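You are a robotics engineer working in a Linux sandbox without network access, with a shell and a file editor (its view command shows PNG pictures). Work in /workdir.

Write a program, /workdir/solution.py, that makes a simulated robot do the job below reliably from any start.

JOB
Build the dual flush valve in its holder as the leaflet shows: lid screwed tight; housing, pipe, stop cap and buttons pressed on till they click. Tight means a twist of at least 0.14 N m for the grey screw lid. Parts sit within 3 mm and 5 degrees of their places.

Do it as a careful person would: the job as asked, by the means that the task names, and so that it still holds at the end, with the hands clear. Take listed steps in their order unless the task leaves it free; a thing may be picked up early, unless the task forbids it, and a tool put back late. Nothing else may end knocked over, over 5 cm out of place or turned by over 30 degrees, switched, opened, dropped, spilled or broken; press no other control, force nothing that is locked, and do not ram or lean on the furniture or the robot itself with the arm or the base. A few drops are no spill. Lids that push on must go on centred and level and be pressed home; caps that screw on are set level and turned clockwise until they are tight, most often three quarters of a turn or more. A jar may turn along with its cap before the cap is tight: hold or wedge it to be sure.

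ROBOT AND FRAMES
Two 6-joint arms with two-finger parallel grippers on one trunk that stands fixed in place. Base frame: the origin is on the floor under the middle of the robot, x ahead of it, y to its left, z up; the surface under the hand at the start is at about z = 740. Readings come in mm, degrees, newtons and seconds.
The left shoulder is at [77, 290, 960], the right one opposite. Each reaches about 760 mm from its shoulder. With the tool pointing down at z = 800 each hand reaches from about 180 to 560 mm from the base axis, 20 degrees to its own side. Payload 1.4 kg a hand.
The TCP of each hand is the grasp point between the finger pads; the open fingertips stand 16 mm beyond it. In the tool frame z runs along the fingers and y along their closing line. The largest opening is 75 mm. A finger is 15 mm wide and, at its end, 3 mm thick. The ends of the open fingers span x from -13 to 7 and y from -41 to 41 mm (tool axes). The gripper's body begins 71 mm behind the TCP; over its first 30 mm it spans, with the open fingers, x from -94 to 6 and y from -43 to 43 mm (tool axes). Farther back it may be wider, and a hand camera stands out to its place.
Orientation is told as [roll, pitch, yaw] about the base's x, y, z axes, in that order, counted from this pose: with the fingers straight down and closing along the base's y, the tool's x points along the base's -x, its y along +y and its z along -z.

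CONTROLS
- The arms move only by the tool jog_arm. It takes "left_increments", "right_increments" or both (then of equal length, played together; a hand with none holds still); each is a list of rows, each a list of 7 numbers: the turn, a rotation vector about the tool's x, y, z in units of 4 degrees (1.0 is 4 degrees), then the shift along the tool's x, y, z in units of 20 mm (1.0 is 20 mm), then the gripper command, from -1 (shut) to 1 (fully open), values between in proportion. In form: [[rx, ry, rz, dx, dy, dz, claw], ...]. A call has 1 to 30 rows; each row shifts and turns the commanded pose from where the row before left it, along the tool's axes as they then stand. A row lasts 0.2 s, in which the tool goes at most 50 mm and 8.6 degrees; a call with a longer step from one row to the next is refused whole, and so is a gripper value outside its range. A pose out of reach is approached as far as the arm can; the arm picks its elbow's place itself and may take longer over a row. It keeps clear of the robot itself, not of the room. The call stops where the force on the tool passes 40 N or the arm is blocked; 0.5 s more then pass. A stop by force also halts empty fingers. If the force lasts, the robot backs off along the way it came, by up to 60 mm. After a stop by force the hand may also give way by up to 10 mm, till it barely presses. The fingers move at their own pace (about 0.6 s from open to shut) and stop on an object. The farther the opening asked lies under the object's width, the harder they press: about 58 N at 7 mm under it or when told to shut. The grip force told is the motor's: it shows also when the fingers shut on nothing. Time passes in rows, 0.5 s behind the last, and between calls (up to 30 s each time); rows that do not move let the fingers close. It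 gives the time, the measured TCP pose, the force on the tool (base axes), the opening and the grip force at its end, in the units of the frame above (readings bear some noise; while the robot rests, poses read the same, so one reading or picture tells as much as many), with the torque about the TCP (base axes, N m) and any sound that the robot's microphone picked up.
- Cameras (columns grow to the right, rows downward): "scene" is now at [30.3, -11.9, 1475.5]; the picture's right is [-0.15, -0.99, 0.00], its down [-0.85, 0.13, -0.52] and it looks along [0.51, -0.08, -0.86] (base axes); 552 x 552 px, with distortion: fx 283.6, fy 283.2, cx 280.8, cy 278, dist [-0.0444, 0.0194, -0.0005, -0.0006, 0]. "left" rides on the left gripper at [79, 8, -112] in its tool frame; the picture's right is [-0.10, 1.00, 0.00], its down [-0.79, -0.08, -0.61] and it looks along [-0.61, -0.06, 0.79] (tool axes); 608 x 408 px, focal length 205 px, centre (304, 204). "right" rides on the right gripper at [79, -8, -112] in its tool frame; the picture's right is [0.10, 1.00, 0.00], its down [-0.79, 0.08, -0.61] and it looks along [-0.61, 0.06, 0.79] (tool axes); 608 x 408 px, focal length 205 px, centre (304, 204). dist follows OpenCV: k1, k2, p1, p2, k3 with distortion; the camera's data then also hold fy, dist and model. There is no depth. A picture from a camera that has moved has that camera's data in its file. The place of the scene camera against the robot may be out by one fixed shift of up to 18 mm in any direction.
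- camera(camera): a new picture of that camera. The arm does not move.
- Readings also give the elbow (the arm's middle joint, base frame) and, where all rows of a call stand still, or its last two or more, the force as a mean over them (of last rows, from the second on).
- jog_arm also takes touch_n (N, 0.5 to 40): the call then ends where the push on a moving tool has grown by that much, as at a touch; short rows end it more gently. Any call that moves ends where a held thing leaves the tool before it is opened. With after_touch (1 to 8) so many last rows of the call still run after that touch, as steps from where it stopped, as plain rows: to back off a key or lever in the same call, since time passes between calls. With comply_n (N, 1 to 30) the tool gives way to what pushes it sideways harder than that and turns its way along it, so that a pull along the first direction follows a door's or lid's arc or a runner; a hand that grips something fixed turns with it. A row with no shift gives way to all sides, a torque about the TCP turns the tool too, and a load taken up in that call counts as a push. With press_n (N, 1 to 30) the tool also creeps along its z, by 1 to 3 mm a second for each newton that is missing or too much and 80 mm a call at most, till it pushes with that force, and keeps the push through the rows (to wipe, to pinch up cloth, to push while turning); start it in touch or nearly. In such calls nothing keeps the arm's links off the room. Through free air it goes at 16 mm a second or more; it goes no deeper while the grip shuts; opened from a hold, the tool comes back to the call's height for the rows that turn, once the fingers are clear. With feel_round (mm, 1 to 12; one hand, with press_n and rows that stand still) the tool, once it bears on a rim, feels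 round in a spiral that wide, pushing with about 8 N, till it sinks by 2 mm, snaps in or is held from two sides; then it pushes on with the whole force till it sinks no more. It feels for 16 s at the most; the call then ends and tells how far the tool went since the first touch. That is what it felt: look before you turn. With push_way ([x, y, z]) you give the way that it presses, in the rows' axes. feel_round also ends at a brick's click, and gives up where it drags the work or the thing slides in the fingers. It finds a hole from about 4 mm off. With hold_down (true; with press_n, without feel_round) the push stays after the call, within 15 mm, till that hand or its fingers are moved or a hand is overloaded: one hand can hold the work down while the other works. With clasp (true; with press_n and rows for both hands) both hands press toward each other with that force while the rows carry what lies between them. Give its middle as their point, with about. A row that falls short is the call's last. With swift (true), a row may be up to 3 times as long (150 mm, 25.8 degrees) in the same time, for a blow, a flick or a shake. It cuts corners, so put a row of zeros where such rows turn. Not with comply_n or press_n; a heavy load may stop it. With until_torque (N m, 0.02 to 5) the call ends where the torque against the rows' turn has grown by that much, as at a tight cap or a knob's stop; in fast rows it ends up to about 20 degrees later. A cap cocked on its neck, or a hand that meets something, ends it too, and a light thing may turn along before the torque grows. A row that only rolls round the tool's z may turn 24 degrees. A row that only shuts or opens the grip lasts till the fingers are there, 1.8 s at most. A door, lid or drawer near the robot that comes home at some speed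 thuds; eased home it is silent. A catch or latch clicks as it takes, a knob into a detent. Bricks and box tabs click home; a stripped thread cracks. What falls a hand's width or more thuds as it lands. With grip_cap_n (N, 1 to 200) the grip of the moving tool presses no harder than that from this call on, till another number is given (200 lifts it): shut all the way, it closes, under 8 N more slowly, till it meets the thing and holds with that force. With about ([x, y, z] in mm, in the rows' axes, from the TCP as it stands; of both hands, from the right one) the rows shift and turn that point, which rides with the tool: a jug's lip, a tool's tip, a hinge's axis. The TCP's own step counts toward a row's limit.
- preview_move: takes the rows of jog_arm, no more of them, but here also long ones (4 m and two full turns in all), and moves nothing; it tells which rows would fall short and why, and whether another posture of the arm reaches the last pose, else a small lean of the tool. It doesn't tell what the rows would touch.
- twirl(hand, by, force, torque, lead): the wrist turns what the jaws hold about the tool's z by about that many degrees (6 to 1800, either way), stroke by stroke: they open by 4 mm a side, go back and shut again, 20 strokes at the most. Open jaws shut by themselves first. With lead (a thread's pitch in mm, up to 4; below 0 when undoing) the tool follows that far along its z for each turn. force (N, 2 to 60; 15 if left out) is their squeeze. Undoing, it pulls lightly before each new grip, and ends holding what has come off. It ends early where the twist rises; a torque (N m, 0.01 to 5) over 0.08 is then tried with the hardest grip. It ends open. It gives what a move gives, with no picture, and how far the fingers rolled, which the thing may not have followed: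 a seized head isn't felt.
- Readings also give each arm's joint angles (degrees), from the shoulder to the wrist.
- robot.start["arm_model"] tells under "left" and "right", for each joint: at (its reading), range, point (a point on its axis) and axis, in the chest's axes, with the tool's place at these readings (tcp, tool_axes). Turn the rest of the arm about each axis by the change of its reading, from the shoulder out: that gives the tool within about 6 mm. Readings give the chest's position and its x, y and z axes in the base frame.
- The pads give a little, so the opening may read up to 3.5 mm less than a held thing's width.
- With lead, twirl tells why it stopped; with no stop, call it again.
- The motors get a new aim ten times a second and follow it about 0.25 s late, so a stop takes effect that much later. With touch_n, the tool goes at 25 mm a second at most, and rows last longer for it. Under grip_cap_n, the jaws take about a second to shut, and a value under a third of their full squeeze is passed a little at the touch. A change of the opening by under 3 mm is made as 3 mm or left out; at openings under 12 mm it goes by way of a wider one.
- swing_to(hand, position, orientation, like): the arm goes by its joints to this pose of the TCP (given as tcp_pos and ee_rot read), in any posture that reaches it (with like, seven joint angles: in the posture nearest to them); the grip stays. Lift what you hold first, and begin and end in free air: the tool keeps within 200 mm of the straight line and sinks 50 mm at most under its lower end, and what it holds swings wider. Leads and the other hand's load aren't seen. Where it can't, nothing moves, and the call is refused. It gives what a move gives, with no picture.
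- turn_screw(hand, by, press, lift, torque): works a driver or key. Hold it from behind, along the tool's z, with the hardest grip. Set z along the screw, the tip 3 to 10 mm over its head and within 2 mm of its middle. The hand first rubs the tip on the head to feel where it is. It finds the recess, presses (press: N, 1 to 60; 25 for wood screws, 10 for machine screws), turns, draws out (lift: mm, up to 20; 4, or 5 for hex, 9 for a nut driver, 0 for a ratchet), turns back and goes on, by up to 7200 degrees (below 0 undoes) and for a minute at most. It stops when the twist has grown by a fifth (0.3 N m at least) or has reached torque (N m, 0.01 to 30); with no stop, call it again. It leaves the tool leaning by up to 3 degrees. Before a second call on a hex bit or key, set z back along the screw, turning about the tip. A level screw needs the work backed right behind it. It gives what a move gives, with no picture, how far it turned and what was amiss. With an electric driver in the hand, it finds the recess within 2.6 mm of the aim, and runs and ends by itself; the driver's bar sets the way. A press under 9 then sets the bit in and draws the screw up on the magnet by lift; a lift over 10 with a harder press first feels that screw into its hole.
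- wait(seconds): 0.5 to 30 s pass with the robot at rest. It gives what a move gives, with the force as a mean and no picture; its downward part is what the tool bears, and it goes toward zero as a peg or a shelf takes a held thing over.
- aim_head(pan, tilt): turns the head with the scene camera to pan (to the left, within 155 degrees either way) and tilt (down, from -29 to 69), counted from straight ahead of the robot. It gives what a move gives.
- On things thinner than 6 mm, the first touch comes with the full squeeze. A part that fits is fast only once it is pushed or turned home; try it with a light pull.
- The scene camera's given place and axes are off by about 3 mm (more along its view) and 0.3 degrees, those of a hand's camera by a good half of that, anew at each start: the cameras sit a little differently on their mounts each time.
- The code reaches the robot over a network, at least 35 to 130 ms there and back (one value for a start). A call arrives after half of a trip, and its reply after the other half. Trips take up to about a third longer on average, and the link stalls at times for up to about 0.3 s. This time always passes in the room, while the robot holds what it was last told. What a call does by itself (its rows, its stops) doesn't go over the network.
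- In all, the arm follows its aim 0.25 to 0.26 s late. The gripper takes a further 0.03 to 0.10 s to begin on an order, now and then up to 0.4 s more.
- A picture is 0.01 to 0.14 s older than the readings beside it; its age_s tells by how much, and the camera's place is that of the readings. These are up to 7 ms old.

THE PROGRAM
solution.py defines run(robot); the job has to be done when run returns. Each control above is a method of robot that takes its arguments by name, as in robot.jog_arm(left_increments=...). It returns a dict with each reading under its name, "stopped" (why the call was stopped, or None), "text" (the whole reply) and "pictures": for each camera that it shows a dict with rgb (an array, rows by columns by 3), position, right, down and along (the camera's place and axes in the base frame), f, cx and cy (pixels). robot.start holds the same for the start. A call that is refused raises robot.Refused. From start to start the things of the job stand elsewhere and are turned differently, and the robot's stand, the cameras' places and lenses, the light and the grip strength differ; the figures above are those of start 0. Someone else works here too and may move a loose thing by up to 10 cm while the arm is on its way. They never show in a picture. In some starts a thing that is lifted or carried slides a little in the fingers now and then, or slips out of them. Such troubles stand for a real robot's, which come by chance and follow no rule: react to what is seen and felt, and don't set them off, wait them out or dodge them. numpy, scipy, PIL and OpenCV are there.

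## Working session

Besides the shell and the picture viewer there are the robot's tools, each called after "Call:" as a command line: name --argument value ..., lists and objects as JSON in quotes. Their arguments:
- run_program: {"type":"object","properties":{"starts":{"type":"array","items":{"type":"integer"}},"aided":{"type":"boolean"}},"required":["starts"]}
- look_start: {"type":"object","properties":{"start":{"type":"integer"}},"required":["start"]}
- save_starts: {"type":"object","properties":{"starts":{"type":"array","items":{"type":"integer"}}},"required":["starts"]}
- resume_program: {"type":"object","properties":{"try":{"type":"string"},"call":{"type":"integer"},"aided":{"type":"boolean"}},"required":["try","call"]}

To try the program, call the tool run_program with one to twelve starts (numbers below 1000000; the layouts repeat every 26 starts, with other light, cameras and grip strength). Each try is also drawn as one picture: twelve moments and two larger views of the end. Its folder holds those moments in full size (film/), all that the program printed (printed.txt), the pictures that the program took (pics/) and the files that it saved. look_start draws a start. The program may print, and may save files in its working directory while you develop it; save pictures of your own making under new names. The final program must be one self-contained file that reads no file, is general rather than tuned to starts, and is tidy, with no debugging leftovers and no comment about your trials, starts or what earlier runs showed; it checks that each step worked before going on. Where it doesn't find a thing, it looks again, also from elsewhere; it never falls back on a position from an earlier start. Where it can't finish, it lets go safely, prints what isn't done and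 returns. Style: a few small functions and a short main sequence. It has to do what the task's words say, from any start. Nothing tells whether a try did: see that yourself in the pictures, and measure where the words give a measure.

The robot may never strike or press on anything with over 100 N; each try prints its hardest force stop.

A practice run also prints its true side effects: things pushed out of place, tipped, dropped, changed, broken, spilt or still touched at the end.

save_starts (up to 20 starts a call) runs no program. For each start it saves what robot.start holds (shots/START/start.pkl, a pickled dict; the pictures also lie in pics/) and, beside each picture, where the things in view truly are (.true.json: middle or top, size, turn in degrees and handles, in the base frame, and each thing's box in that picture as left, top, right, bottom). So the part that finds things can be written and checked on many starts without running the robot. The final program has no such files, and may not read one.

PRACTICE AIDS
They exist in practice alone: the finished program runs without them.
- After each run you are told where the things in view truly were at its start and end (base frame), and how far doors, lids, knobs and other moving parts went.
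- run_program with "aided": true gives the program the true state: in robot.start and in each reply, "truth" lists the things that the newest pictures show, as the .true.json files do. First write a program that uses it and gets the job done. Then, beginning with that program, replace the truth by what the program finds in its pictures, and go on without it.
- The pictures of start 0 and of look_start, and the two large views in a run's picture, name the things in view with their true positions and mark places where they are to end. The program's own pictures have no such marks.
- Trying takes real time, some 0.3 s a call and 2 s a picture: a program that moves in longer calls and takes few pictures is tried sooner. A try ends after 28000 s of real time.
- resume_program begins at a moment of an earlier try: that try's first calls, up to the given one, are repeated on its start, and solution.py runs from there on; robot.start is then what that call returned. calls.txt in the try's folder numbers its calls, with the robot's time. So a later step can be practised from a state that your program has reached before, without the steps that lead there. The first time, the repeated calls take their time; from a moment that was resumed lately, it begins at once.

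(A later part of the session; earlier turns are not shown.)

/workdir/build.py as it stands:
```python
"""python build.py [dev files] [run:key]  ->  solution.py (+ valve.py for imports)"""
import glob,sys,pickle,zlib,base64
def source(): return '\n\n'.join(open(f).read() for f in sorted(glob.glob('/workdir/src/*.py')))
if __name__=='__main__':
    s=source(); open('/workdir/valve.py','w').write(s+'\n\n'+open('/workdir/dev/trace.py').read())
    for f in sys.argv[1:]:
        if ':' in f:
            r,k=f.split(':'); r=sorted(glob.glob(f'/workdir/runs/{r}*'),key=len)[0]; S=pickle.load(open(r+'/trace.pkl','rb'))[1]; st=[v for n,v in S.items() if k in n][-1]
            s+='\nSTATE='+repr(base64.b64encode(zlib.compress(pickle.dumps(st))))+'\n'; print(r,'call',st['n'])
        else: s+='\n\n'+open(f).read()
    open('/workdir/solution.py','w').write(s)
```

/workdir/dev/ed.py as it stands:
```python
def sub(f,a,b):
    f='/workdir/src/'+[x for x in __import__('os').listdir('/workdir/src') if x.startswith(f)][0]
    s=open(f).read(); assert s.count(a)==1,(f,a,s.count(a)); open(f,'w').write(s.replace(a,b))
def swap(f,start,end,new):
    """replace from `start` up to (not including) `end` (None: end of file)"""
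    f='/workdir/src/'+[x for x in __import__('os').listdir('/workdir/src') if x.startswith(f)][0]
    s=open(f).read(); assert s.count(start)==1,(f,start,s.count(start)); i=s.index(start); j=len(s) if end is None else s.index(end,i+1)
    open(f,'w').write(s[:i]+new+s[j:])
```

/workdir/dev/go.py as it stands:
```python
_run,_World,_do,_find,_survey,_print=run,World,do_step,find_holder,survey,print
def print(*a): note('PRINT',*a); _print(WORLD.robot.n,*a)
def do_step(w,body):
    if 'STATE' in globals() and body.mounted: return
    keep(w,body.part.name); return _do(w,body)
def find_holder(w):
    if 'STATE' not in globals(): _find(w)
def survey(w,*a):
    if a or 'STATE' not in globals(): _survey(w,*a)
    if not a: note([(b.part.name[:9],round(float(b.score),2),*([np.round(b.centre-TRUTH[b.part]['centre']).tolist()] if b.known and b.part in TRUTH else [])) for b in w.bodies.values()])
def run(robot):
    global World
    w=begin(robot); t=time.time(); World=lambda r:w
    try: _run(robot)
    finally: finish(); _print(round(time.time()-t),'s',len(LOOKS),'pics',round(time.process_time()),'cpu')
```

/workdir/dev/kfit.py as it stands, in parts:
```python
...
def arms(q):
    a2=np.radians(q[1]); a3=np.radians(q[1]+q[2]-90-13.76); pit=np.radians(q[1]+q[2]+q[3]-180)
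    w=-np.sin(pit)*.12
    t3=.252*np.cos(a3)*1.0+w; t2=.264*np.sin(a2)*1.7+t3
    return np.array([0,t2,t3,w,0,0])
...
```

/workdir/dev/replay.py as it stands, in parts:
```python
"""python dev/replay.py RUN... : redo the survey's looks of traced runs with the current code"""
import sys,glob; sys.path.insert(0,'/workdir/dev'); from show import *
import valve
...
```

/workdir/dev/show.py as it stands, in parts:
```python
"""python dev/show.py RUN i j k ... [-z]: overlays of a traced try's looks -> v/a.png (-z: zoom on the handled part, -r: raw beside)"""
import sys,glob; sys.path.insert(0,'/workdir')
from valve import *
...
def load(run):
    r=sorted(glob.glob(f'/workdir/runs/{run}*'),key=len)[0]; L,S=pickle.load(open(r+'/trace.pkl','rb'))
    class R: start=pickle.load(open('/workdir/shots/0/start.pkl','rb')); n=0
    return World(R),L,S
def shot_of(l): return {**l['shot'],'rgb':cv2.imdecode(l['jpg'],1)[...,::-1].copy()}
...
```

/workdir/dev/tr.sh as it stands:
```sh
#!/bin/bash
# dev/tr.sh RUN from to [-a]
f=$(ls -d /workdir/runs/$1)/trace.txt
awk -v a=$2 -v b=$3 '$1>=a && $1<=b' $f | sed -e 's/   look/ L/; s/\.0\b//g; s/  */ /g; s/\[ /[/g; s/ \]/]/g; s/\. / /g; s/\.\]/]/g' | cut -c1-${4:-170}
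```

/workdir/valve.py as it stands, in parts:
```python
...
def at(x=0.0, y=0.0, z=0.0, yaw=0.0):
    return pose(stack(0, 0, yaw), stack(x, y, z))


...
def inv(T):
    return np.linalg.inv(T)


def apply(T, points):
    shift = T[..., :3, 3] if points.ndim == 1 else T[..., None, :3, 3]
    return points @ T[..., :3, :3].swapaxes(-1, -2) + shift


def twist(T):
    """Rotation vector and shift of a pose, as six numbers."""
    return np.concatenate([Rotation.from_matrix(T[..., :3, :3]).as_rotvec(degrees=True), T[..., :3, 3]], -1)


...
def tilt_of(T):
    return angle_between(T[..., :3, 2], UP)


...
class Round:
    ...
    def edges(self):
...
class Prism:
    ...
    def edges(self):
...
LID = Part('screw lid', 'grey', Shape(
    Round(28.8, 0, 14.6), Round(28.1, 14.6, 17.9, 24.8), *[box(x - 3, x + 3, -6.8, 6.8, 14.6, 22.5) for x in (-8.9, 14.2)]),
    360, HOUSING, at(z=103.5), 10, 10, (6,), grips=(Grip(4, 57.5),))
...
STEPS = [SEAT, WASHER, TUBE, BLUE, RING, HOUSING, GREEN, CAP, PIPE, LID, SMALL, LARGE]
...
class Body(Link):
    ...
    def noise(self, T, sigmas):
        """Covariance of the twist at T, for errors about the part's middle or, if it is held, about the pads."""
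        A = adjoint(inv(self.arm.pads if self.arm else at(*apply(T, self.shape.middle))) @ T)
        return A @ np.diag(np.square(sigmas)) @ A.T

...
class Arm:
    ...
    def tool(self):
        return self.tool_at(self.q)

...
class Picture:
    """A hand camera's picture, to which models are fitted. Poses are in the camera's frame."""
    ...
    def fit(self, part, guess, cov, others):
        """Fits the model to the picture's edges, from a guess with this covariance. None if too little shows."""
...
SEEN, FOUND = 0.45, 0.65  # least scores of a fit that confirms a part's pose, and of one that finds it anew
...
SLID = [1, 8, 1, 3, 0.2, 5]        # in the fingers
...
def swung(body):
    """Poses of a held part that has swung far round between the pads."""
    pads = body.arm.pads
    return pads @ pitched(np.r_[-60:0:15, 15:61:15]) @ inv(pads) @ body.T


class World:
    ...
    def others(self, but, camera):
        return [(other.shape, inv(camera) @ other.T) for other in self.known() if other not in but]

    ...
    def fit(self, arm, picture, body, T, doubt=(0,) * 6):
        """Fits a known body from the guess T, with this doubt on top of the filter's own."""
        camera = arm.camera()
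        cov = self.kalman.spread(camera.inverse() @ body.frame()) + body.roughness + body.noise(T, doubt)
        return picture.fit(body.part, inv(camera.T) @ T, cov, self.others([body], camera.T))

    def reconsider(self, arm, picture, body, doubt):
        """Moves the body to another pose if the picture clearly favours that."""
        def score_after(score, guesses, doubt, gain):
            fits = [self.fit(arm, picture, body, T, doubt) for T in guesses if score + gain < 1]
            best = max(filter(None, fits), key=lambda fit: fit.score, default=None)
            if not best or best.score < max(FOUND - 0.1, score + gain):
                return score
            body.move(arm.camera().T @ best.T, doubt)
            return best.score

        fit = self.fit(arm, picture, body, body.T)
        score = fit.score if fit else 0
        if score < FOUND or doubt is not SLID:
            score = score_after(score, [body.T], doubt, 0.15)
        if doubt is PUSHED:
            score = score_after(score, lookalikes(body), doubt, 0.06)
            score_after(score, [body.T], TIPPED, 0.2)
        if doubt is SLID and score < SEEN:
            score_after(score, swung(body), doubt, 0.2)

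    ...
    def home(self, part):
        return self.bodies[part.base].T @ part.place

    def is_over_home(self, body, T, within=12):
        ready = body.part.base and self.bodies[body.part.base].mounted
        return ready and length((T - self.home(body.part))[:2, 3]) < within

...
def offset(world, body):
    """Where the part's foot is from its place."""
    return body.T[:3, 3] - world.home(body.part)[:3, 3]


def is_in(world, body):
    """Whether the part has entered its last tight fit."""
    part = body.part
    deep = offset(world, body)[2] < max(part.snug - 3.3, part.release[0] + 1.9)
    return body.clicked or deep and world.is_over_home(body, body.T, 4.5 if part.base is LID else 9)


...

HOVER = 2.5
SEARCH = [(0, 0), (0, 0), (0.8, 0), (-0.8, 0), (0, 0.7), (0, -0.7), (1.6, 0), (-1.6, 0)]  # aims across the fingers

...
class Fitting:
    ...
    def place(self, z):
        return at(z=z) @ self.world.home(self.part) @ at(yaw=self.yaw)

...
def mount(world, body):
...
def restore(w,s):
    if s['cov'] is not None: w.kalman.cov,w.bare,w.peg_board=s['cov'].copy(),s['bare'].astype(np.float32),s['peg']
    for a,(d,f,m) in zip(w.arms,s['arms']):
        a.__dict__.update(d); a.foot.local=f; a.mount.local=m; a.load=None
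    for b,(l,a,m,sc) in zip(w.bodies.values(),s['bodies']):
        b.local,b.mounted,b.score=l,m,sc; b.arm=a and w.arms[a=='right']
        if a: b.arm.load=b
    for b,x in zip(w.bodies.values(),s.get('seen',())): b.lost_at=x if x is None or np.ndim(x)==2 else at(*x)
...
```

```bash
cd /workdir && cat > /tmp/j2.py <<'E'
import sys; sys.path.insert(0,'/workdir/dev'); sys.path.insert(0,'/workdir')
from show import *
np.set_printoptions(precision=2)
run=sys.argv[1]
w,L,S=load(run)
for i in map(int,sys.argv[2:]):
    part=[p for p in STEPS if p.name==L[i-1]['body']][0]
    restore(w,L[i-2]['state']); a=w.arms[L[i-1]['arm']=='right']; b=w.bodies[part]
    loc=inv(a.tool)@b.T
    restore(w,L[i-1]['state']); after=b.local; b.local=loc; pic=Picture(shot_of(L[i-1]),a); cam=a.tool@a.mount.local
    e=pic.edges(part.shape,inv(cam)@b.T,w.others([b],cam))
    print(run,i,part.name,'share',round(e.share,2),e.outer.sum(),'jump',twist(after@inv(loc))[:3],apply(after,b.shape.middle)-apply(loc,b.shape.middle))
    for name,d,T0 in [('tight',[.7,1.5,1,.4,.5,.8],b.T),('SLID',SLID,b.T)]+[('sw',SLID,T) for T in swung(b)]:
        f=pic.fit(part,inv(cam)@T0,b.noise(T0,d)+b.roughness,w.others([b],cam))
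        if not f: print('  ',name,None); continue
        T=a.mount.local@f.T
        print('  ',name,round(f.score,2),round(f.proof,2),twist(T@inv(loc))[:3],apply(T,b.shape.middle)-apply(loc,b.shape.middle))
E
python /tmp/j2.py 028_start9 91 101; grep -h JUMP runs/028_*/trace.txt | cut -c1-130
```

```text
028_start9 91 stop cap share 0.17 5 jump [ 0.32 34.36 -1.66] [ 0.2  -0.05 -3.51]
   tight None
   SLID None
   sw None
   sw 0.74 0.47 [ -0.05 -41.67  -0.01] [-2.82 -0.    0.29]
   sw None
   sw None
   sw None
   sw 0.66 0.35 [ 0.03 30.55 -0.01] [ 0.51 -0.   -3.13]
   sw 0.67 0.43 [ 0.06 41.44 -0.04] [ 0.4  -0.   -4.36]
   sw 0.66 0.4 [ 0.05 62.79 -0.04] [ 1.31 -0.01 -4.3 ]
028_start9 101 stop cap share 0.17 5 jump [ -0.03 -42.22   0.  ] [-2.14 -0.03 -0.17]
   tight None
   SLID None
   sw None
   sw 1.05 0.62 [ -0.01 -42.68  -0.  ] [-2.13 -0.   -0.27]
   sw None
   sw None
   sw None
   sw 0.17 0.08 [ 0.01 28.58 -0.  ] [ 1.98  0.   -0.18]
   sw 0.85 0.48 [ 0.05 40.97 -0.03] [ 0.42 -0.   -4.1 ]
   sw 0.96 0.51 [ 0.07 62.41 -0.05] [ 1.73 -0.01 -4.61]
33 p15    look valve seat 0.74 base 0.82 gap 7 JUMP 3.16 off [-11.1   0.5  24.1] err [ 5.9 -3.5 -0.2] true [488.0, -4.0, 830.0] 2 
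53 p18    look valve seat 0.80 base 0.71 gap 7 JUMP 10.42 off [-0.5 -0.8 11.3] err [ 6.1 -3.7  0.3] true [498.0, -3.0, 817.0] 1 -8
73 p21    look valve seat 0.71 base 0.82 gap 17 JUMP 11.17 off [ 1.4 -0.1  6.9] err [ 6.7 -6.7 -1.2] true [497.0, 1.0, 814.0] 4 -8
75 p22    look valve seat 0.82 base 0.80 gap 17 JUMP 4.30 off [ 0.1 -0.5  6.2] err [ 6.6 -5.8 -0.1] true [493.0, 1.0, 812.0] 6 -88
158 p40    look seal washer 0.93 base 0.84 gap 59 JUMP 5.17 off [ 1.7  1.3 -0.5] err [ 7.7 -5.6 -0.9] true [498.0, 1.0, 780.0] 0 4
41 p18    look valve seat 0.82 base 0.76 gap 7 JUMP 3.33 off [ 0.  -3.9 38. ] err [-5.9 -5.3 -0.1] true [446.0, -56.0, 844.0] 1 -9
124 p39    look lift tube 0.87 base 0.87 gap 19 JUMP 5.84 off [-3.1  0.6 44.4] err [-5.5 -4.2 -0.9] true [445.0, -51.0, 874.0] 4 -
187 p59    look ring weight 0.87 base 0.66 gap 33 JUMP 5.32 off [-0.3  2.4 50.6] err [ 7.7 -2.1 -2.2] true [495.0, -148.0, 897.0] 
224 p70    look housing 0.68 base 0.73 gap 56 JUMP 3.02 err [ 6.3 -0.9  1.2] true [327.0, -188.0, 796.0] 92 -73.00
244 p75    look housing 0.61 base None gap 56 JUMP 3.08 off [ -4.7  -2.3 119.5] err [ 6.5 -2.  -0.4] true [493.0, -152.0, 947.0] 1
255 p78    look housing 0.60 base 0.79 gap 56 JUMP 5.46 off [0.3 0.2 2.9] err [ 6.1 -2.4 -1. ] true [497.0, -150.0, 831.0] 1 180.0
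594 p143    look large button 0.84 base None gap 64 JUMP 7.76 err [ 6.  -2.2 -0.5] true [401.0, 62.0, 748.0] 0 133.00
643 p156    look large button 0.83 base 0.54 gap 58 JUMP 6.91 off [ 0.2  0.1 -6.1] err [ 7.2 -3.7 -2.8] true [496.0, -140.0, 899.0
37 p15    look valve seat 0.81 base 0.81 gap 7 JUMP 3.40 off [ 1.5 -4.9 36.6] err [-13.4   7.8  -0.6] true [421.0, -146.0, 843.0] 
111 p30    look seal washer 0.92 base 0.74 gap 56 JUMP 3.12 off [ 2.5 -3.3  1.7] err [-14.4   9.7  -0.6] true [424.0, -143.0, 782.
135 p36    look seal washer 0.88 base 0.78 gap 56 JUMP 3.50 off [ 2.9 -1.1  3.3] err [-15.8   9.5   0.8] true [426.0, -140.0, 782.
195 p51    look lift tube 0.77 base 0.83 gap 19 JUMP 4.62 off [ 0.1  0.8 37.6] err [-14.1   8.8  -0.6] true [422.0, -139.0, 867.0]
314 p85    look housing 0.66 base None gap 56 JUMP 4.66 off [-3.  -0.9 12. ] err [-14.7   9.8  -0.6] true [421.0, -138.0, 840.0] 1
492 p131    look screw lid 0.69 base 0.70 gap 57 JUMP 3.70 off [ 2.9  3.  16.7] err [-14.8   9.8  -0.5] true [425.0, -136.0, 903.0
687 p155    look large button 0.84 base 0.95 gap 64 JUMP 4.70 err [-17.7   7.8   3.9] true [300.0, -16.0, 748.0] 0 177.00
261 p80    look housing 0.76 base None gap 56 JUMP 9.64 off [ -3.8  -5.7 118. ] err [-9.   2.4 -0.9] true [443.0, -6.0, 946.0] 1 8
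357 p110    look overflow pipe 0.99 base None gap 21 JUMP 3.31 err [-11.8   0.1   0.1] true [532.0, -298.0, 840.0] 2 -112.00
292 p92    look housing 0.65 base 0.88 gap 66 JUMP 3.56 off [-0.  -2.9 -0.9] err [-5.5 -4.2 -1.5] true [497.0, -150.0, 828.0] 0 17
621 p160    look large button 0.78 base 0.69 gap 57 JUMP 7.30 off [0.6 0.9 7. ] err [-5.4 -2.1  9.6] true [498.0, -140.0, 898.0] 0
268 p71    look housing 0.57 base 0.43 gap 57 JUMP 4.21 err [-5.9 -7.2 -0.2] true [709.0, -5.0, 788.0] 92 -11.00
294 p77    look housing 0.66 base 0.91 gap 56 JUMP 4.68 off [  0.5  -0.8 119.6] err [-10.   -5.6   0.7] true [498.0, -200.0, 946.0
487 p126    look screw lid 0.66 base 0.60 gap 57 JUMP 3.24 off [-4.  -3.6 26.4] err [-7.7 -1.6 -1. ] true [493.0, -207.0, 913.0] 4
490 p127    look screw lid 0.63 base 0.68 gap 57 JUMP 3.14 off [ 3.   1.4 17.6] err [-7.5 -2.9 -0.7] true [500.0, -201.0, 904.0] 2
296 p91    look stop cap 0.64 base 0.91 gap 15 JUMP 6.66 off [-0.6 -4.1  4.7] err [-0.4  1.3  1.2] true [446.0, -53.0, 864.0] 0 45
310 p92    look stop cap 0.76 base None gap 15 JUMP 4.47 err [0.8 2.8 0.7] true [384.0, -569.0, 778.0] 11 -109.00
346 p101    look stop cap 1.05 base 0.91 gap 15 JUMP 6.74 off [-0.   6.5  2.6] err [-0.6  2.9 -0.4] true [448.0, -52.0, 863.0] 0 1
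```

```bash
cd /workdir && PYTHONPATH=dev python - <<'E'
from ed import *
sub('g',"""        score = fit.score if fit else 0
        if score < FOUND or doubt is not SLID:""","""        score = fit.score if fit else 0
        if doubt is not SLID or fit and score < FOUND:""")
sub('g',"""        if doubt is SLID and score < SEEN:""","""        if doubt is SLID and fit and score < SEEN:""")
sub('j',"""    return body.clicked or deep and world.is_over_home(body, body.T, 4.5 if part.base is LID else 9)""",
"""    return body.clicked or deep and tilt_of(body.T) < 12 and world.is_over_home(body, body.T, 4.5 if part.base is LID else 9)""")
E
dev/tr.sh 028_start10 28 260 150
```

```text
28 p13 L valve seat 0.77 base 0.83 gap 24 err [7.9 -4.3 -0.9] true [619, 201, 798] 0 -142.00
31 p14 L valve seat 0.74 base 0.83 gap 7 err [7.2 -3.9 -1.1] true [615, 201, 818] 1 -142.00
33 p15 L valve seat 0.74 base 0.82 gap 7 JUMP 3.16 off [-11.1 0.5 24.1] err [5.9 -3.5 -0.2] true [488, -4, 830] 2 -91.00
36 p15 settle [0.2 -0.1 21.6] x3
37 p16 L valve seat 0.77 base 0.82 gap 7 off [1.8 2.1 21.8] err [5.6 -3.3 -0.3] true [500, -1, 828] 1 -89.00
42 p16 settle [1.2 -0.6 19.2] x5
43 p17 L valve seat 0.77 base 0.82 gap 7 off [1.3 -0.7 19.2] err [5 -3.8 0.1] true [500, -3, 825] 0 -89.00
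52 p17 settle [1.8 -0.1 20.8] x9
53 p18 L valve seat 0.80 base 0.71 gap 7 JUMP 10.42 off [-0.5 -0.8 11.3] err [6.1 -3.7 0.3] true [498, -3, 817] 1 -89.00
62 p18 settle [1 -1.4 20.6] x9
63 p19 L valve seat 0.78 base 0.81 gap 7 off [0.5 -1.5 20.2] err [5.2 -2.7 0.1] true [499, -5, 826] 1 -89.00
64 p19 dip [-0.7 0.1 12]
65 p19 slide [0.1 -0.4 11.3]
66 p20 L valve seat 0.79 base 0.82 gap 7 off [-0 -0.5 11.7] err [5.7 -2.9 0.6] true [498, -4, 817] 1 -89.00
67 p20 slide [0.2 1 10.6]
68 p20 wiggle [1 1.6 9.6]
70 p20 press [0.8 0.6 10.6] False
73 p21 L valve seat 0.71 base 0.82 gap 17 JUMP 11.17 off [1.4 -0.1 6.9] err [6.7 -6.7 -1.2] true [497, 1, 814] 4 -87.00
75 p22 L valve seat 0.82 base 0.80 gap 17 JUMP 4.30 off [0.1 -0.5 6.2] err [6.6 -5.8 -0.1] true [493, 1, 812] 6 -88.00
75 p22 PRINT Trying again: the valve seat does not sit right.
78 p22 plan valve seat left tilt 23 [0 0 54] False
80 p23 L valve seat 0.82 base 0.76 gap 24 off [0.1 -0.2 6.3] err [6.6 -5.3 0.1] true [493, 1, 812] 6 -88.00
84 p24 L valve seat 0.77 base 0.81 gap 24 off [0.1 -0.3 6.3] err [6.5 -5.4 0] true [493, 1, 812] 6 -88.00
86 p25 L valve seat 0.74 base 0.79 gap 24 off [-0 -0.4 6.4] err [6.5 -5.4 0.1] true [493, 1, 812] 6 -88.00
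88 p25 slide [-0.5 -0.5 9.9]
89 p25 wiggle [-0.5 0 9.7]
91 p25 press [-0.4 -0.9 10.7] False
94 p26 L valve seat 0.77 base 0.82 gap 17 off [-0 0.3 0.1] err [6.3 -5.7 -0.1] true [497, -3, 806] 0 -90.00
96 p27 L valve seat 0.78 base 0.83 gap 17 off [-0.3 0.4 0.2] err [6.3 -5.6 -0] true [497, -3, 806] 0 -90.00
96 p27 == state seal washer
96 p27 plan seal washer right tilt 30 [0 0 5.4] False
100 p28 L seal washer 0.92 base None gap 60 err [5.6 -7.2 -0] true [607, -99, 758] 0 -62.00
103 p29 L seal washer 0.84 base 0.78 gap 60 err [5.4 -7.1 -0] true [607, -99, 758] 0 -62.00
109 p30 L seal washer 0.85 base None gap 60 err [5.3 -7 -0.1] true [607, -99, 758] 0 -62.00
112 p31 L seal washer None base 0.81 gap 42 err [5.8 -7.1 -0.6] true [605, -100, 790] 0 -62.00
114 p32 L seal washer None base 0.80 gap 42 off [2.6 -5 66.8] err [7.4 -6.7 0.3] true [499, -4, 846] 1 41.00
115 p32 settle [0.4 0.8 54.5] x1
116 p33 L seal washer None base 0.80 gap 42 off [-0.7 2 54.5] err [8 -6.7 -0] true [495, 3, 834] 1 42.00
117 p33 slide [2.8 0.5 22.7]
119 p33 settle [-0.7 -0.8 8.2] x2
120 p34 L seal washer None base 0.81 gap 43 off [-0.4 -0.4 8] err [8.4 -6.1 1.5] true [495, 0, 786] 0 42.00
126 p34 settle [-2.6 -0 5.7] x6
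133 p35 L seal washer 0.66 base 0.75 gap 56 off [-0.8 -0.1 1.9] err [8.2 -7.9 -0.5] true [495, 2, 782] 5 39.00
135 p36 L seal washer 0.92 base 0.77 gap 56 off [-1.6 1.1 2.9] err [7.4 -6.6 0.4] true [495, 2, 782] 5 39.00
135 p36 PRINT Trying again: the seal washer does not sit right.
138 p36 plan seal washer right tilt 38 [0 -0 5.7] False
140 p37 L seal washer 0.92 base 0.82 gap 59 off [-2.1 1.8 2.4] err [6.8 -5.9 -0.1] true [495, 2, 782] 5 39.00
143 p38 L seal washer 0.93 base 0.81 gap 59 off [-1.9 2 2.2] err [7 -5.7 -0.2] true [495, 2, 782] 5 39.00
147 p39 L seal washer 0.84 base 0.81 gap 59 off [-1.7 2.2 2.1] err [7.1 -5.5 -0.3] true [495, 2, 782] 5 39.00
152 p39 said ['stopped in row 2 (right hand): the held thing left the tool; the commanded pose is now the measured one']
153 p39 PRINT Trying again: stopped in row 2 (right hand): the held thing left the tool; the commanded pose is now the measured one.
156 p39 plan seal washer right tilt 30 [0 0 5.4] False
158 p40 L seal washer 0.93 base 0.84 gap 59 JUMP 5.17 off [1.7 1.3 -0.5] err [7.7 -5.6 -0.9] true [498, 1, 780] 0 41.00
162 p41 L seal washer 0.89 base 0.80 gap 59 off [1.7 1.4 -0.7] err [7.8 -5.5 -1.1] true [498, 1, 780] 0 41.00
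164 p42 L seal washer 0.94 base 0.83 gap 59 off [1.6 1.3 -0.6] err [7.7 -5.6 -0.9] true [498, 1, 780] 0 41.00
167 p42 PRINT Trying again: the fingers missed the seal washer.
172 p43 == state lift tube
172 p43 plan lift tube right tilt 23 [0 0 53] False
174 p44 L lift tube 0.80 base 0.74 gap 36 err [7.3 -5.5 -0.9] true [478, -229, 788] 0 58.00
177 p45 L lift tube 0.77 base 0.73 gap 36 err [7 -5.6 -0.9] true [478, -229, 788] 0 58.00
181 p46 L lift tube 0.82 base 0.73 gap 36 err [6.8 -5.6 -0.9] true [478, -229, 788] 0 58.00
184 p47 L lift tube 0.80 base 0.71 gap 19 err [7 -5.8 -1.6] true [476, -229, 823] 0 58.00
186 p48 L lift tube 0.76 base 0.85 gap 19 off [-0.6 1.5 68.1] err [8.1 -5.7 -1] true [495, 1, 898] 0 73.00
188 p48 settle [0.4 0.6 51.8] x2
189 p49 L lift tube 0.72 base 0.82 gap 19 off [1.3 -1.5 51.8] err [7.3 -5.4 -1.3] true [498, -2, 882] 1 73.00
192 p49 settle [0.6 0.1 45.8] x3
193 p50 L lift tube 0.72 base 0.81 gap 19 off [1 0.2 46.1] err [8 -5.6 -1] true [497, 0, 876] 0 73.00
194 p50 settle [0.4 0.2 46.5] x1
195 p51 L lift tube 0.71 base 0.82 gap 19 off [0.3 0.1 46.4] err [7.4 -5.6 -1.7] true [497, 0, 877] 1 73.00
196 p51 dip [-0.3 -0.4 41]
197 p51 slide [0.1 -0.2 31.7]
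198 p52 L lift tube 0.66 base 0.81 gap 19 off [-0.1 0.3 31.5] err [7.2 -5.4 -1.6] true [497, 0, 862] 1 73.00
199 p52 slide [1.2 1 1.7]
201 p52 press [-0.2 -0.1 -0.7] False
204 p53 L lift tube 0.81 base 0.80 gap 29 off [-0.6 -0.4 0.5] err [7 -5 -0.7] true [497, -1, 830] 0 73.00
206 p54 L lift tube 0.78 base 0.84 gap 29 off [-0.2 0 0.4] err [7 -4.9 -0.7] true [497, -1, 830] 0 73.00
206 p54 == state blue float
206 p54 plan blue float right tilt 23 [0 0 18] False
208 p55 L blue float 0.94 base 0.73 gap 60 err [7 -5.3 -0.1] true [370, -15, 755] 0 -88.00
211 p56 L blue float 0.90 base None gap 60 err [7.1 -5.4 -0.1] true [370, -15, 755] 0 -88.00
213 p57 L blue float 0.90 base None gap 60 err [7.2 -5.4 -0.1] true [370, -15, 755] 0 -88.00
216 p58 L blue float 0.85 base 0.60 gap 43 err [7.1 -4.7 0.6] true [369, -16, 788] 0 -88.00
218 p59 L blue float 0.83 base 0.69 gap 43 off [-2.7 4.7 91.3] err [7.6 -5.2 -0] true [494, 4, 916] 0 -73.00
220 p59 settle [-1.8 1.2 74] x2
221 p60 L blue float 0.83 base 0.78 gap 43 off [-1.4 0.9 73.6] err [7.8 -5.1 0.3] true [495, 0, 898] 0 -73.00
223 p60 settle [0.4 0.2 69.7] x2
224 p61 L blue float 0.80 base 0.78 gap 43 off [0.4 0.3 69.7] err [7.6 -4.8 -0.6] true [497, -1, 895] 0 -73.00
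225 p61 dip [-0.1 -0.3 64.5]
226 p61 slide [0.6 -0.4 54.3]
227 p62 L blue float 0.85 base 0.76 gap 43 off [0.4 -0.1 53.9] err [7.6 -5.1 -0.4] true [497, -1, 879] 0 -73.00
228 p62 slide [1 1.2 2.5]
229 p62 wiggle [-1.5 0.6 -0.5]
231 p62 press [-1.3 1.6 -0.4] False
234 p63 L blue float 0.95 base 0.80 gap 53 off [-1.1 0.3 0.1] err [8 -5.6 -0.4] true [496, 0, 825] 0 -73.00
236 p64 L blue float 0.90 base 0.81 gap 53 off [-1.3 0.3 0.1] err [7.9 -5.6 -0.4] true [496, 0, 825] 0 -73.00
236 p64 == state ring weight
236 p64 plan ring weight left tilt 23 [0 0 10] False
239 p65 L ring weight 0.79 base 0.71 gap 50 err [7.3 -5.3 0.5] true [360, 124, 744] 0 177.00
243 p66 L ring weight 0.78 base 0.69 gap 50 err [7.3 -5.2 0.5] true [360, 124, 744] 0 177.00
245 p67 L ring weight 0.75 base 0.65 gap 50 err [7.3 -5.2 0.5] true [360, 124, 744] 0 177.00
248 p68 L ring weight 0.85 base 0.67 gap 33 err [7.7 -5 0] true [358, 125, 780] 0 178.00
250 p69 L ring weight 0.79 base 0.80 gap 33 off [-1.4 -2.7 62.9] err [7.9 -5.6 -0.7] true [495, -3, 908] 1 117.00
252 p69 settle [-1.1 -0.2 44] x2
253 p70 L ring weight 0.81 base 0.82 gap 33 off [-1.2 -0.3 44] err [8.1 -6.3 -0.6] true [495, 0, 889] 2 117.00
259 p70 settle [-0.2 -0.1 38.9] x6
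260 p71 L ring weight 0.82 base 0.80 gap 33 off [-0 -0.2 39.4] err [8.2 -6.2 -0.2] true [496, 0, 884] 1 117.00
```

```bash
cd /workdir && dev/tr.sh 028_start12 560 760 150 | grep -v stroke; echo; dev/tr.sh 028_start5 595 700 150| grep -v stroke
```

```text
560 p133 L small button 0.70 base None gap 34 err [7.1 -2.4 3.8] true [438, -313, 748] 0 -177.00
563 p134 L small button 0.75 base None gap 34 err [7.3 -2.5 3.8] true [438, -313, 748] 0 -177.00
565 p135 L small button 0.78 base None gap 34 err [7.1 -2.5 3.8] true [438, -313, 748] 0 -177.00
568 p136 L small button 0.74 base None gap 17 err [6.1 -2.3 3.5] true [439, -313, 785] 1 -177.00
570 p137 L small button 0.73 base 0.78 gap 17 off [1.3 0.7 31.9] err [7.6 -1.2 2.4] true [497, -165, 930] 1 -92.00
571 p137 settle [-0.5 0.2 14.5] x1
572 p138 L small button 0.66 base 0.77 gap 17 off [-0.7 -0.2 14.7] err [6.6 -1.1 3.1] true [496, -166, 912] 0 -93.00
579 p138 settle [0 -0.1 10.3] x7
580 p139 L small button 0.63 base 0.77 gap 17 off [-0 0.2 10.3] err [7.4 -1.7 2.7] true [496, -165, 908] 1 -92.00
581 p139 dip [-0.4 0.1 1.6]
582 p139 slide [0.7 0.4 1.8]
583 p140 L small button 0.72 base 0.74 gap 17 off [0.6 0.1 1.5] err [7.2 -1.8 3] true [497, -165, 899] 1 -91.00
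584 p140 slide [0.5 0 1.7]
585 p140 said ['heard: snap']
586 p140 press [-0.7 -1 0] True
589 p141 L small button 0.77 base 0.72 gap 27 off [-0.2 -0.1 0.6] err [6.5 -2 3.1] true [497, -165, 898] 0 -91.00
591 p142 L small button 0.83 base 0.79 gap 27 off [-0.2 -0.1 0.5] err [6.5 -1.9 3.2] true [497, -165, 898] 0 -91.00
591 p142 == state large button
591 p142 plan large button right tilt 7 [0 -0 13] False
594 p143 L large button 0.84 base None gap 64 JUMP 7.76 err [6 -2.2 -0.5] true [401, 62, 748] 0 133.00
597 p144 L large button 0.81 base None gap 64 err [5.8 -2.1 0.1] true [401, 62, 748] 0 133.00
600 p145 L large button 0.80 base None gap 64 err [5.9 -2.3 1.1] true [401, 62, 748] 0 133.00
603 p146 L large button 0.76 base None gap 48 err [6.2 -3 -1.1] true [404, 68, 790] 2 134.00
606 p147 L large button 0.76 base 0.62 gap 48 off [-1 0.4 25.3] err [7.2 -2.3 0.1] true [495, -139, 926] 10 -88.00
608 p147 settle [-0.9 -0.8 13.2] x2
609 p148 L large button 0.71 base 0.63 gap 48 off [-0.7 -0.5 13.4] err [6.6 -2.7 0.5] true [496, -140, 914] 9 -89.00
612 p148 settle [0.3 0.1 11] x3
613 p149 L large button 0.72 base 0.60 gap 48 off [0.3 0.4 10.9] err [6.5 -2.8 0] true [497, -139, 912] 9 -89.00
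614 p149 dip [-0.1 0.7 5]
615 p149 slide [0.1 0.9 4.8]
616 p150 L large button 0.69 base 0.64 gap 48 off [-0 0.5 4.8] err [7.1 -2.9 0.1] true [496, -139, 906] 9 -89.00
621 p150 settle [0.4 0.4 10.4] x5
622 p151 L large button 0.76 base 0.68 gap 48 off [0.5 0.9 10.1] err [6.7 -2.4 0.3] true [497, -139, 911] 10 -89.00
625 p151 settle [-0 0.3 10] x3
626 p152 L large button 0.76 base 0.68 gap 48 off [0 0.2 9.7] err [6.2 -2.1 -0.1] true [497, -140, 911] 10 -89.00
627 p152 dip [-0.8 0.1 4.7]
628 p152 slide [-0.7 0.5 4.6]
629 p153 L large button 0.73 base 0.59 gap 48 off [-0.7 0 4.7] err [6.4 -2.5 0.1] true [496, -140, 906] 10 -89.00
630 p153 wiggle [-0.6 0.6 3.6]
631 p154 L large button 0.76 base 0.63 gap 48 off [0.3 1 3.7] err [7.5 -2.4 -0] true [496, -139, 905] 11 -89.00
632 p154 slide [0.7 1.7 -0]
634 p154 press [1.1 0.5 -1] False
636 p154 press [0.7 1 -1.4] False
638 p154 press [0.6 0.5 -1.3] False
641 p155 L large button 0.56 base 0.59 gap 58 off [-0 0 -0] err [7.3 -2.3 2.1] true [496, -140, 899] 0 -89.00
643 p156 L large button 0.83 base 0.54 gap 58 JUMP 6.91 off [0.2 0.1 -6.1] err [7.2 -3.7 -2.8] true [496, -140, 899] 0 -89.00
643 p156 PRINT Trying again: the large button does not click.
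646 p156 plan large button right tilt 23 [0 0 13.6] False
648 p157 L large button 0.89 base 0.53 gap 64 off [-0.7 1.2 -4.2] err [6.4 -2.3 -1] true [496, -140, 899] 0 -89.00
651 p158 L large button 0.83 base 0.59 gap 64 off [-0.7 1.1 -3.5] err [6.4 -2.2 -0.4] true [496, -140, 899] 0 -89.00
653 p159 L large button 0.95 base 0.72 gap 64 off [-0.7 1.1 -2.6] err [6.4 -2.1 0.4] true [496, -140, 899] 0 -89.00
655 p159 slide [-0.4 0.8 -1.6]
657 p159 press [-0.2 -0.2 -1.5] False
659 p159 press [0.4 -0.4 -1.7] False
660 p159 said ['heard: snap']
661 p159 press [0.6 -1.1 -3.6] True
664 p160 L large button 0.99 base 0.70 gap 57 off [-0 0.2 -0.1] err [6.8 -3 3.1] true [496, -139, 898] 0 -87.00
666 p161 L large button 0.91 base 0.71 gap 57 off [-0.1 0.1 0] err [6.7 -3 3.2] true [496, -139, 898] 0 -87.00
667 p161 PRINT The valve is built.

595 p152 L large button 0.72 base None gap 64 err [-5 -1.8 4.3] true [339, -7, 748] 0 -8.00
598 p153 L large button 0.79 base None gap 64 err [-5.2 -2.1 4.3] true [339, -7, 748] 0 -8.00
601 p154 L large button 0.53 base 0.99 gap 47 err [-5.2 -2.7 3.5] true [338, -7, 782] 0 -7.00
603 p155 L large button 0.74 base 0.74 gap 47 off [-0.9 -1.8 28.4] err [-5.7 -3.6 2.8] true [497, -141, 926] 0 -92.00
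605 p155 settle [-0.1 1.9 14] x2
606 p156 L large button 0.78 base 0.67 gap 47 off [0.3 1.4 14] err [-5.8 -3.5 2.5] true [498, -138, 912] 0 -91.00
609 p156 settle [0.1 -0 9.5] x3
610 p157 L large button 0.77 base 0.65 gap 47 off [-0 -0.1 9.5] err [-5.1 -3 2] true [497, -140, 908] 0 -91.00
611 p157 dip [-0.3 -0.3 4]
612 p157 slide [0.8 0.1 1.1]
613 p158 L large button 0.76 base 0.63 gap 47 off [0.6 0.2 1.3] err [-5.4 -3.7 2.8] true [498, -139, 899] 0 -91.00
614 p158 slide [0.5 0.1 1.1]
615 p158 said ['heard: snap']
616 p158 press [-0.7 -0.7 -0.6] True
619 p159 L large button 0.77 base 0.66 gap 57 off [0.4 0.1 -0] err [-5.9 -2.9 2.5] true [498, -140, 898] 0 -91.00
621 p160 L large button 0.78 base 0.69 gap 57 JUMP 7.30 off [0.6 0.9 7] err [-5.4 -2.1 9.6] true [498, -140, 898] 0 -91.00
622 p160 PRINT The valve is built.
```

```bash
cd /workdir && cat runs/028_start5/printed.txt | tail -30; cat dev/lid.sh; dev/lid.sh 028; python - <<'E'
import pickle
L,S=pickle.load(open('/workdir/runs/028_start5/trace.pkl','rb'))
for k,v in L[-1]['truth'].items(): print(v)
E
```

```text
255 Trying again: the housing is not where it was.
622 The valve is built.
1671 s 160 pics 232 cpu
#!/bin/bash
for d in /workdir/runs/$1_start*; do echo -n "-- ${d##*start}: "; grep -E "stroke " $d/trace.txt | sed -e 's/^[0-9]* p[0-9]* *//; s/\.0\+\b//g; s/^stroke //; s/\[[^,]*,[^,]*, /z/; s/\]//' | tr '\n' '|'; echo; done
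-- 10: plan_stroke left 75 51|17 17 14 11 9 /27 -162 z891|13 12 12 13 13 /27 124 z890|18 16 13 12 10 /27 51 z890|12 16 14 12 12 /27 -22 z889|15 17 17 13 11 /27 -94 z889|12 14 13 13 8 /27 -167 z888|12 10 17 14 9 /27 120 z887|15 12 13 12 9 /27 46 z887|11 13 15 12 14 /27 -27 z886|11 17 21 36 /27 -83 z886|36 /27 -90 z886|42 /27 -90 z886|
-- 11: plan_stroke right 90 7.50|7 10 12 7 8 12 /22 -180 z891|10 12 8 9 14 8 /22 91 z890|8 10 9 6 6 9 /22 1 z889|10 9 8 9 8 8 /22 -88 z889|12 7 11 9 7 9 /22 -178 z888|9 10 9 11 11 11 /22 94 z887|7 8 8 10 14 7 /22 4 z886|5 8 7 7 15 33 /22 -84 z886|46 /22 -91 z886|57 /22 -90 z886|
-- 12: plan_stroke right 60 15|8 13 10 11 /25 -149 z891|6 5 8 12 /25 151 z891|10 10 11 11 /25 91 z890|13 12 11 11 /25 31 z890|9 8 7 11 /25 -29 z889|9 9 6 10 /25 -89 z889|13 6 11 4 /25 -149 z888|8 10 8 10 /25 151 z888|11 11 7 14 /25 91 z887|10 10 11 11 /25 31 z887|8 11 5 11 /25 -29 z886|11 9 20 35 /25 -87 z886|39 /25 -91 z886|56 /25 -91 z886|
-- 15: plan_stroke right 105 0|6 11 8 11 10 9 11 /25 123 z891|13 10 5 9 11 15 11 /25 19 z890|13 8 10 8 11 11 9 /25 -85 z889|10 13 12 14 11 11 12 /25 172 z888|15 7 9 11 10 9 9 /25 68 z887|8 8 9 10 11 9 11 /25 -37 z887|11 8 6 12 16 32 /25 -124 z886|39 /25 -135 z886|38 /25 -135 z886|
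-- 3: plan_stroke right 75 30|8 11 12 10 11 /25 -165 z891|10 7 9 11 10 /25 120 z890|9 15 11 14 14 /25 46 z890|3 11 9 10 12 /25 -28 z889|8 11 10 13 10 /25 -102 z889|9 9 11 12 13 /25 -176 z888|8 10 9 15 11 /25 110 z887|9 11 9 13 12 /25 35 z887|12 7 9 11 16 /25 -39 z886|10 14 30 /25 -82 z886|47 /25 -93 z886|56 /25 -92 z886|
-- 5: plan_stroke right 105 7.50|8 11 9 7 8 12 7 /23 164 z891|10 9 9 12 9 9 9 /23 60 z890|4 6 12 5 8 7 6 /23 -44 z889|10 12 9 7 11 6 9 /23 -148 z888|10 8 8 10 6 4 8 /23 107 z887|8 9 11 9 7 11 8 /23 3 z886|9 6 6 6 17 31 /23 -84 z886|42 /23 -93 z886|38 /23 -93 z886|
-- 8: plan_stroke right 75 7.50|11 9 9 9 9 /22 -166 z891|8 9 9 12 9 /22 119 z890|6 7 8 10 11 /22 46 z890|10 9 7 6 13 /22 -28 z889|9 8 7 8 7 /22 -102 z889|10 9 11 11 5 /22 -177 z888|6 7 13 10 10 /22 109 z887|9 6 10 7 9 /22 36 z887|6 9 6 10 7 /22 -38 z886|9 12 23 /22 -81 z886|29 /22 -94 z886|45 /22 -94 z886|
-- 9: 
{'name': 'valve seat', 'centre': [497.0, -153.0, 806.0], 'size': [116.0, 60.0, 116.0], 'yaw': -91.0, 'tilt': 0, 'foot_top_z': [748.0, 864.0]}
{'name': 'red seal washer', 'centre': [497.0, -150.0, 780.0], 'size': [43.0, 43.0, 4.0], 'yaw': -65.0, 'tilt': 0, 'foot_top_z': [778.0, 782.0]}
{'name': 'grey lift tube', 'centre': [497.0, -150.0, 830.0], 'size': [41.0, 41.0, 96.0], 'yaw': 24.0, 'tilt': 0, 'foot_top_z': [782.0, 878.0]}
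{'name': 'blue float', 'centre': [497.0, -150.0, 825.0], 'size': [43.0, 43.0, 30.0], 'yaw': -176.0, 'tilt': 0, 'foot_top_z': [810.0, 840.0]}
{'name': 'steel ring weight', 'centre': [498.0, -150.0, 845.0], 'size': [33.0, 33.0, 9.0], 'yaw': -114.0, 'tilt': 0, 'foot_top_z': [840.0, 849.0]}
{'name': 'green float', 'centre': [498.0, -102.0, 820.0], 'size': [29.0, 29.0, 28.0], 'yaw': 134.0, 'tilt': 0, 'foot_top_z': [806.0, 834.0]}
{'name': 'white valve housing', 'centre': [497.0, -150.0, 828.0], 'size': [57.0, 57.0, 114.0], 'yaw': 179.0, 'tilt': 0, 'foot_top_z': [771.0, 885.0]}
{'name': 'black overflow pipe', 'centre': [496.0, -197.0, 831.0], 'size': [21.0, 21.0, 120.0], 'yaw': -3.0, 'tilt': 0, 'foot_top_z': [771.0, 891.0]}
{'name': 'yellow stop cap', 'centre': [498.0, -102.0, 862.0], 'size': [16.0, 16.0, 14.0], 'yaw': 18.0, 'tilt': 0, 'foot_top_z': [855.0, 869.0]}
{'name': 'grey screw lid', 'centre': [497.0, -150.0, 886.0], 'size': [58.0, 58.0, 23.0], 'yaw': -92.0, 'tilt': 0, 'foot_top_z': [874.0, 897.0]}
{'name': 'large flush button', 'centre': [498.0, -140.0, 898.0], 'size': [27.0, 48.0, 16.0], 'yaw': -91.0, 'tilt': 0, 'foot_top_z': [889.0, 906.0]}
{'name': 'small flush button', 'centre': [497.0, -165.0, 898.0], 'size': [18.0, 47.0, 16.0], 'yaw': -95.0, 'tilt': 0, 'foot_top_z': [889.0, 906.0]}
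```

```bash
cd /workdir && grep -h "PRINT" runs/028_start1[015]/trace.txt | cut -c1-140; echo; dev/tr.sh 028_start11 255 330 150; echo; dev/tr.sh 028_start10 290 360 150
```

```text
75 p22 PRINT Trying again: the valve seat does not sit right.
135 p36 PRINT Trying again: the seal washer does not sit right.
153 p39 PRINT Trying again: stopped in row 2 (right hand): the held thing left the tool; the commanded pose is now the measured one.
167 p42 PRINT Trying again: the fingers missed the seal washer.
320 p87 PRINT Trying again: stopped in row 15 (right hand): the arm was blocked; the commanded pose is now the measured one.
708 p159 PRINT The valve is built.
319 p92 PRINT Trying again: the green float is not seen at its place.
639 p153 PRINT The valve is built.
113 p31 PRINT Trying again: the seal washer does not sit right.
135 p36 PRINT Trying again: the seal washer does not sit right.
252 p66 PRINT Trying again: stopped in row 7 (right hand): the held thing left the tool; the commanded pose is now the measured one.
720 p165 PRINT The valve is built.

256 p75 settle [-0.6 0.4 112.9] x2
257 p76 L housing 0.78 base None gap 56 off [-0.7 0.3 112.8] err [-6.1 -5.5 0.1] true [446, -49, 940] 0 90.00
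258 p76 slide [0.5 -0.8 26.7]
259 p76 settle [-0.2 -1.3 15.7] x1
260 p77 L housing 0.75 base 0.87 gap 56 off [-1 -1.3 14.8] err [-5.9 -3.6 -0.9] true [445, -53, 843] 1 90.00
265 p77 settle [0.7 -0.4 8.7] x5
266 p78 L housing 0.73 base 0.93 gap 56 off [1.1 -0.3 9.4] err [-6.4 -4.1 -0.4] true [448, -51, 837] 0 89.00
267 p78 dip [-0.6 0.5 2.2]
268 p78 slide [-0.8 -1.5 1.6]
269 p79 L housing 0.74 base 0.92 gap 56 off [0.2 -0.3 1.6] err [-5.5 -4.2 -0.2] true [447, -50, 829] 1 89.00
270 p79 slide [-0.3 -0.6 1.6]
271 p79 said ['heard: snap']
272 p79 press [0.2 0.6 0.3] True
275 p80 L housing 0.75 base 0.90 gap 66 off [0.6 1.1 -0] err [-6.3 -4.4 -0.9] true [447, -50, 828] 0 89.00
277 p81 L housing 0.59 base None gap 66 off [0.6 1.2 -0] err [-6.3 -4.3 -0.8] true [447, -50, 828] 0 89.00
277 p81 == state green float
277 p81 plan green float right tilt 7 [0 0 17.8] False
280 p82 L green float 0.98 base None gap 46 err [-10.1 -3.7 -0.3] true [359, -443, 754] 0 -151.00
284 p83 L green float 0.96 base None gap 46 err [-10 -3.6 -0.3] true [359, -443, 754] 0 -151.00
286 p84 L green float 0.92 base None gap 46 err [-10 -3.6 -0.3] true [359, -443, 754] 0 -151.00
289 p85 L green float 0.92 base None gap 28 err [-10.6 -4 -0.1] true [358, -443, 789] 0 -151.00
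291 p86 L green float 0.87 base 0.90 gap 28 off [-0.6 6.4 77.1] err [-4.5 -4.5 -1] true [445, 4, 897] 1 -60.00
293 p86 settle [-0.3 -1.9 64.3] x2
294 p87 L green float 0.85 base 0.89 gap 28 off [1.6 -2.4 65.2] err [-5.2 -5 -1.9] true [448, -4, 886] 2 -61.00
299 p87 settle [0.6 0.1 60.5] x5
300 p88 L green float 0.82 base 0.91 gap 28 off [0.5 0.6 58.1] err [-5.3 -4.3 -2] true [447, -2, 879] 2 -60.00
307 p88 settle [0 0.2 60.7] x7
308 p89 L green float 0.84 base 0.98 gap 28 off [-0.2 0.2 60.4] err [-6 -4.5 -2.7] true [447, -2, 882] 3 -60.00
309 p89 dip [-0.4 0.8 53]
310 p89 slide [-0.2 0.7 45.9]
311 p90 L green float 0.89 base 0.95 gap 28 off [-0.5 0.9 45.1] err [-5.2 -3.8 -3] true [446, -2, 867] 3 -60.00
312 p90 slide [0.9 0.2 -1.5]
314 p90 press [-0.7 0.4 -2.3] False
317 p91 L green float None base 0.85 gap 38 off [-0.1 -0 -0.1] err [-6.9 -4.7 -1.1] true [448, -2, 820] 0 -61.00
319 p92 L green float 0.39 base None gap 38 off [-0.1 -0 -0.1] err [-6.9 -4.7 -1.1] true [448, -2, 820] 0 -61.00
319 p92 PRINT Trying again: the green float is not seen at its place.
326 p93 == state stop cap
326 p93 plan stop cap right tilt 7 [0 0 9.8] False
329 p94 L stop cap 0.79 base None gap 33 err [-7.6 -3.4 -1] true [374, -217, 747] 0 23.00

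290 p80 settle [-0.6 -0.7 13.4] x1
291 p81 L housing 0.66 base None gap 57 off [-0.8 -0.9 13.4] err [6.3 -7.8 -0.1] true [497, 1, 841] 1 -90.00
296 p81 settle [0.3 -0 8.8] x5
297 p82 L housing 0.64 base None gap 57 off [0.2 -0.1 8.9] err [6.2 -7.9 -0.7] true [498, 2, 837] 1 -90.00
301 p82 settle [0.4 0.3 9.5] x4
302 p83 L housing 0.66 base None gap 57 off [0.6 0.3 9.6] err [6.7 -7.5 0.1] true [498, 2, 837] 1 -90.00
303 p83 dip [2 1.4 8]
304 p83 slide [2.6 2.3 7.9]
305 p84 L housing 0.60 base None gap 57 off [2.6 2.3 8.2] err [6.2 -7.6 -0.4] true [500, 3, 836] 2 -90.00
311 p84 settle [0.7 0.4 9.8] x6
312 p85 L housing 0.61 base None gap 57 off [0.5 0.1 9.4] err [6.5 -6.7 -0.1] true [498, 1, 837] 1 -90.00
313 p85 dip [2.9 1.7 7.9]
314 p85 slide [3.8 2.9 7.9]
315 p86 L housing 0.60 base None gap 57 off [3.6 2.6 8] err [7.1 -6.4 -0.5] true [500, 2, 836] 2 -90.00
316 p86 wiggle [-0.7 -2.2 0.8]
317 p87 L housing 0.65 base None gap 57 off [-0.4 -1.9 1.6] err [6.7 -6.8 0.1] true [497, -1, 829] 0 -90.00
318 p87 slide [0.9 -0.1 2.1]
319 p87 said ['heard: snap', 'stops so far: 1', 'stopped in row 15 (right hand): the arm was blocked; the commanded pose is now the measured one']
320 p87 said ['stops so far: 1']
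320 p87 TROUBLE in press stopped in row 15 (right hand): the arm was blocked; the commanded pose is now the measured one
320 p87 PRINT Trying again: stopped in row 15 (right hand): the arm was blocked; the commanded pose is now the measured one.
321 p87 said ['stops so far: 1']
322 p87 said ['stops so far: 1']
323 p87 said ['stops so far: 1']
324 p87 said ['stops so far: 1']
325 p87 said ['stops so far: 1']
325 p87 == state green float
325 p87 plan green float left tilt 54 [0 0 19.8] False
326 p87 said ['stops so far: 1']
327 p87 said ['stops so far: 1']
328 p87 said ['stops so far: 1']
329 p88 L green float 0.69 base None gap 45 err [7 -6.8 -0.3] true [370, -325, 754] 0 -79.00
330 p88 said ['stops so far: 1']
331 p88 said ['stops so far: 1']
332 p88 said ['stops so far: 1']
333 p89 L green float 0.74 base None gap 45 err [6.7 -7.3 -0.3] true [370, -325, 754] 0 -78.00
334 p89 said ['stops so far: 1']
335 p90 L green float 0.91 base None gap 45 err [6.7 -7.2 -0.3] true [370, -325, 754] 0 -78.00
336 p90 said ['stops so far: 1']
337 p90 said ['stops so far: 1']
338 p91 L green float 1.02 base None gap 29 err [7 -6.5 1.2] true [369, -324, 777] 1 -78.00
339 p91 said ['stops so far: 1']
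340 p92 L green float 0.98 base 0.82 gap 29 off [-0.1 2 74.7] err [7.2 -7 -0.1] true [497, 51, 894] 2 -109.00
341 p92 said ['stops so far: 1']
342 p92 said ['stops so far: 1']
342 p92 settle [-0 0.4 65.2] x2
343 p93 L green float 1.00 base 0.83 gap 29 off [-0.1 0.2 65.1] err [8 -6.6 -0.6] true [496, 49, 885] 2 -109.00
344 p93 said ['stops so far: 1']
345 p93 said ['stops so far: 1']
346 p93 said ['stops so far: 1']
347 p93 said ['stops so far: 1']
348 p93 said ['stops so far: 1']
349 p93 said ['stops so far: 1']
349 p93 settle [0.7 -0.1 61.5] x6
350 p94 L green float 0.91 base 0.82 gap 29 off [0.8 -0.1 61.3] err [7.9 -6.9 -0.4] true [497, 49, 881] 2 -109.00
351 p94 said ['stops so far: 1']
351 p94 dip [-1.2 -0.1 52.1]
352 p94 said ['stops so far: 1']
352 p94 slide [-0.3 -0.4 50.4]
353 p95 L green float 0.90 base 0.75 gap 29 off [-0.4 -0.6 50.7] err [7.8 -7.3 0] true [496, 49, 870] 2 -109.00
354 p95 said ['stops so far: 1']
354 p95 slide [-0.4 -0.9 1.4]
355 p95 said ['stops so far: 1']
356 p95 said ['stops so far: 1']
356 p95 press [0 -0.8 1.1] False
357 p95 said ['stops so far: 1']
358 p95 said ['stops so far: 1']
359 p96 L green float 0.70 base 0.77 gap 39 off [0.3 -0.1 -1] err [7.3 -6.9 -1.6] true [497, 49, 820] 0 -109.00
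360 p96 said ['stops so far: 1']
```

```bash
cd /workdir && sed -i "/said \['stops so far: [0-9]*'\]/d" runs/028_*/trace.txt; PYTHONPATH=dev python - <<'E'
from ed import *
sub('j',"""        return at(z=z) @ self.world.home(self.part) @ at(yaw=self.yaw)""","""        return at(z=z) @ self.world.home(self.part) @ at(yaw=self.yaw + OVERTURN * (self.part is LID))""")
sub('j',"""HOVER = 2.5
""","""HOVER = 2.5   # mm over the fit at which the aim is checked
OVERTURN = 2  # degrees past its whole turns at which the lid is tight
""")
sub('j',"""    deep = offset(world, body)[2] < max(part.snug - 3.3, part.release[0] + 1.9)
    return body.clicked or deep and tilt_of(body.T) < 12 and world.is_over_home(body, body.T, 4.5 if part.base is LID else 9)""",
"""    deep = offset(world, body)[2] < max(part.snug - 3.3, part.release[0] + 1.9) and tilt_of(body.T) < 12
    return body.clicked or deep and world.is_over_home(body, body.T, 4.5 if part.base is LID else 9)""")
E
python build.py && python build.py dev/trace.py dev/go.py && cp -r src /tmp/src_029
```

```text
(no output)
```

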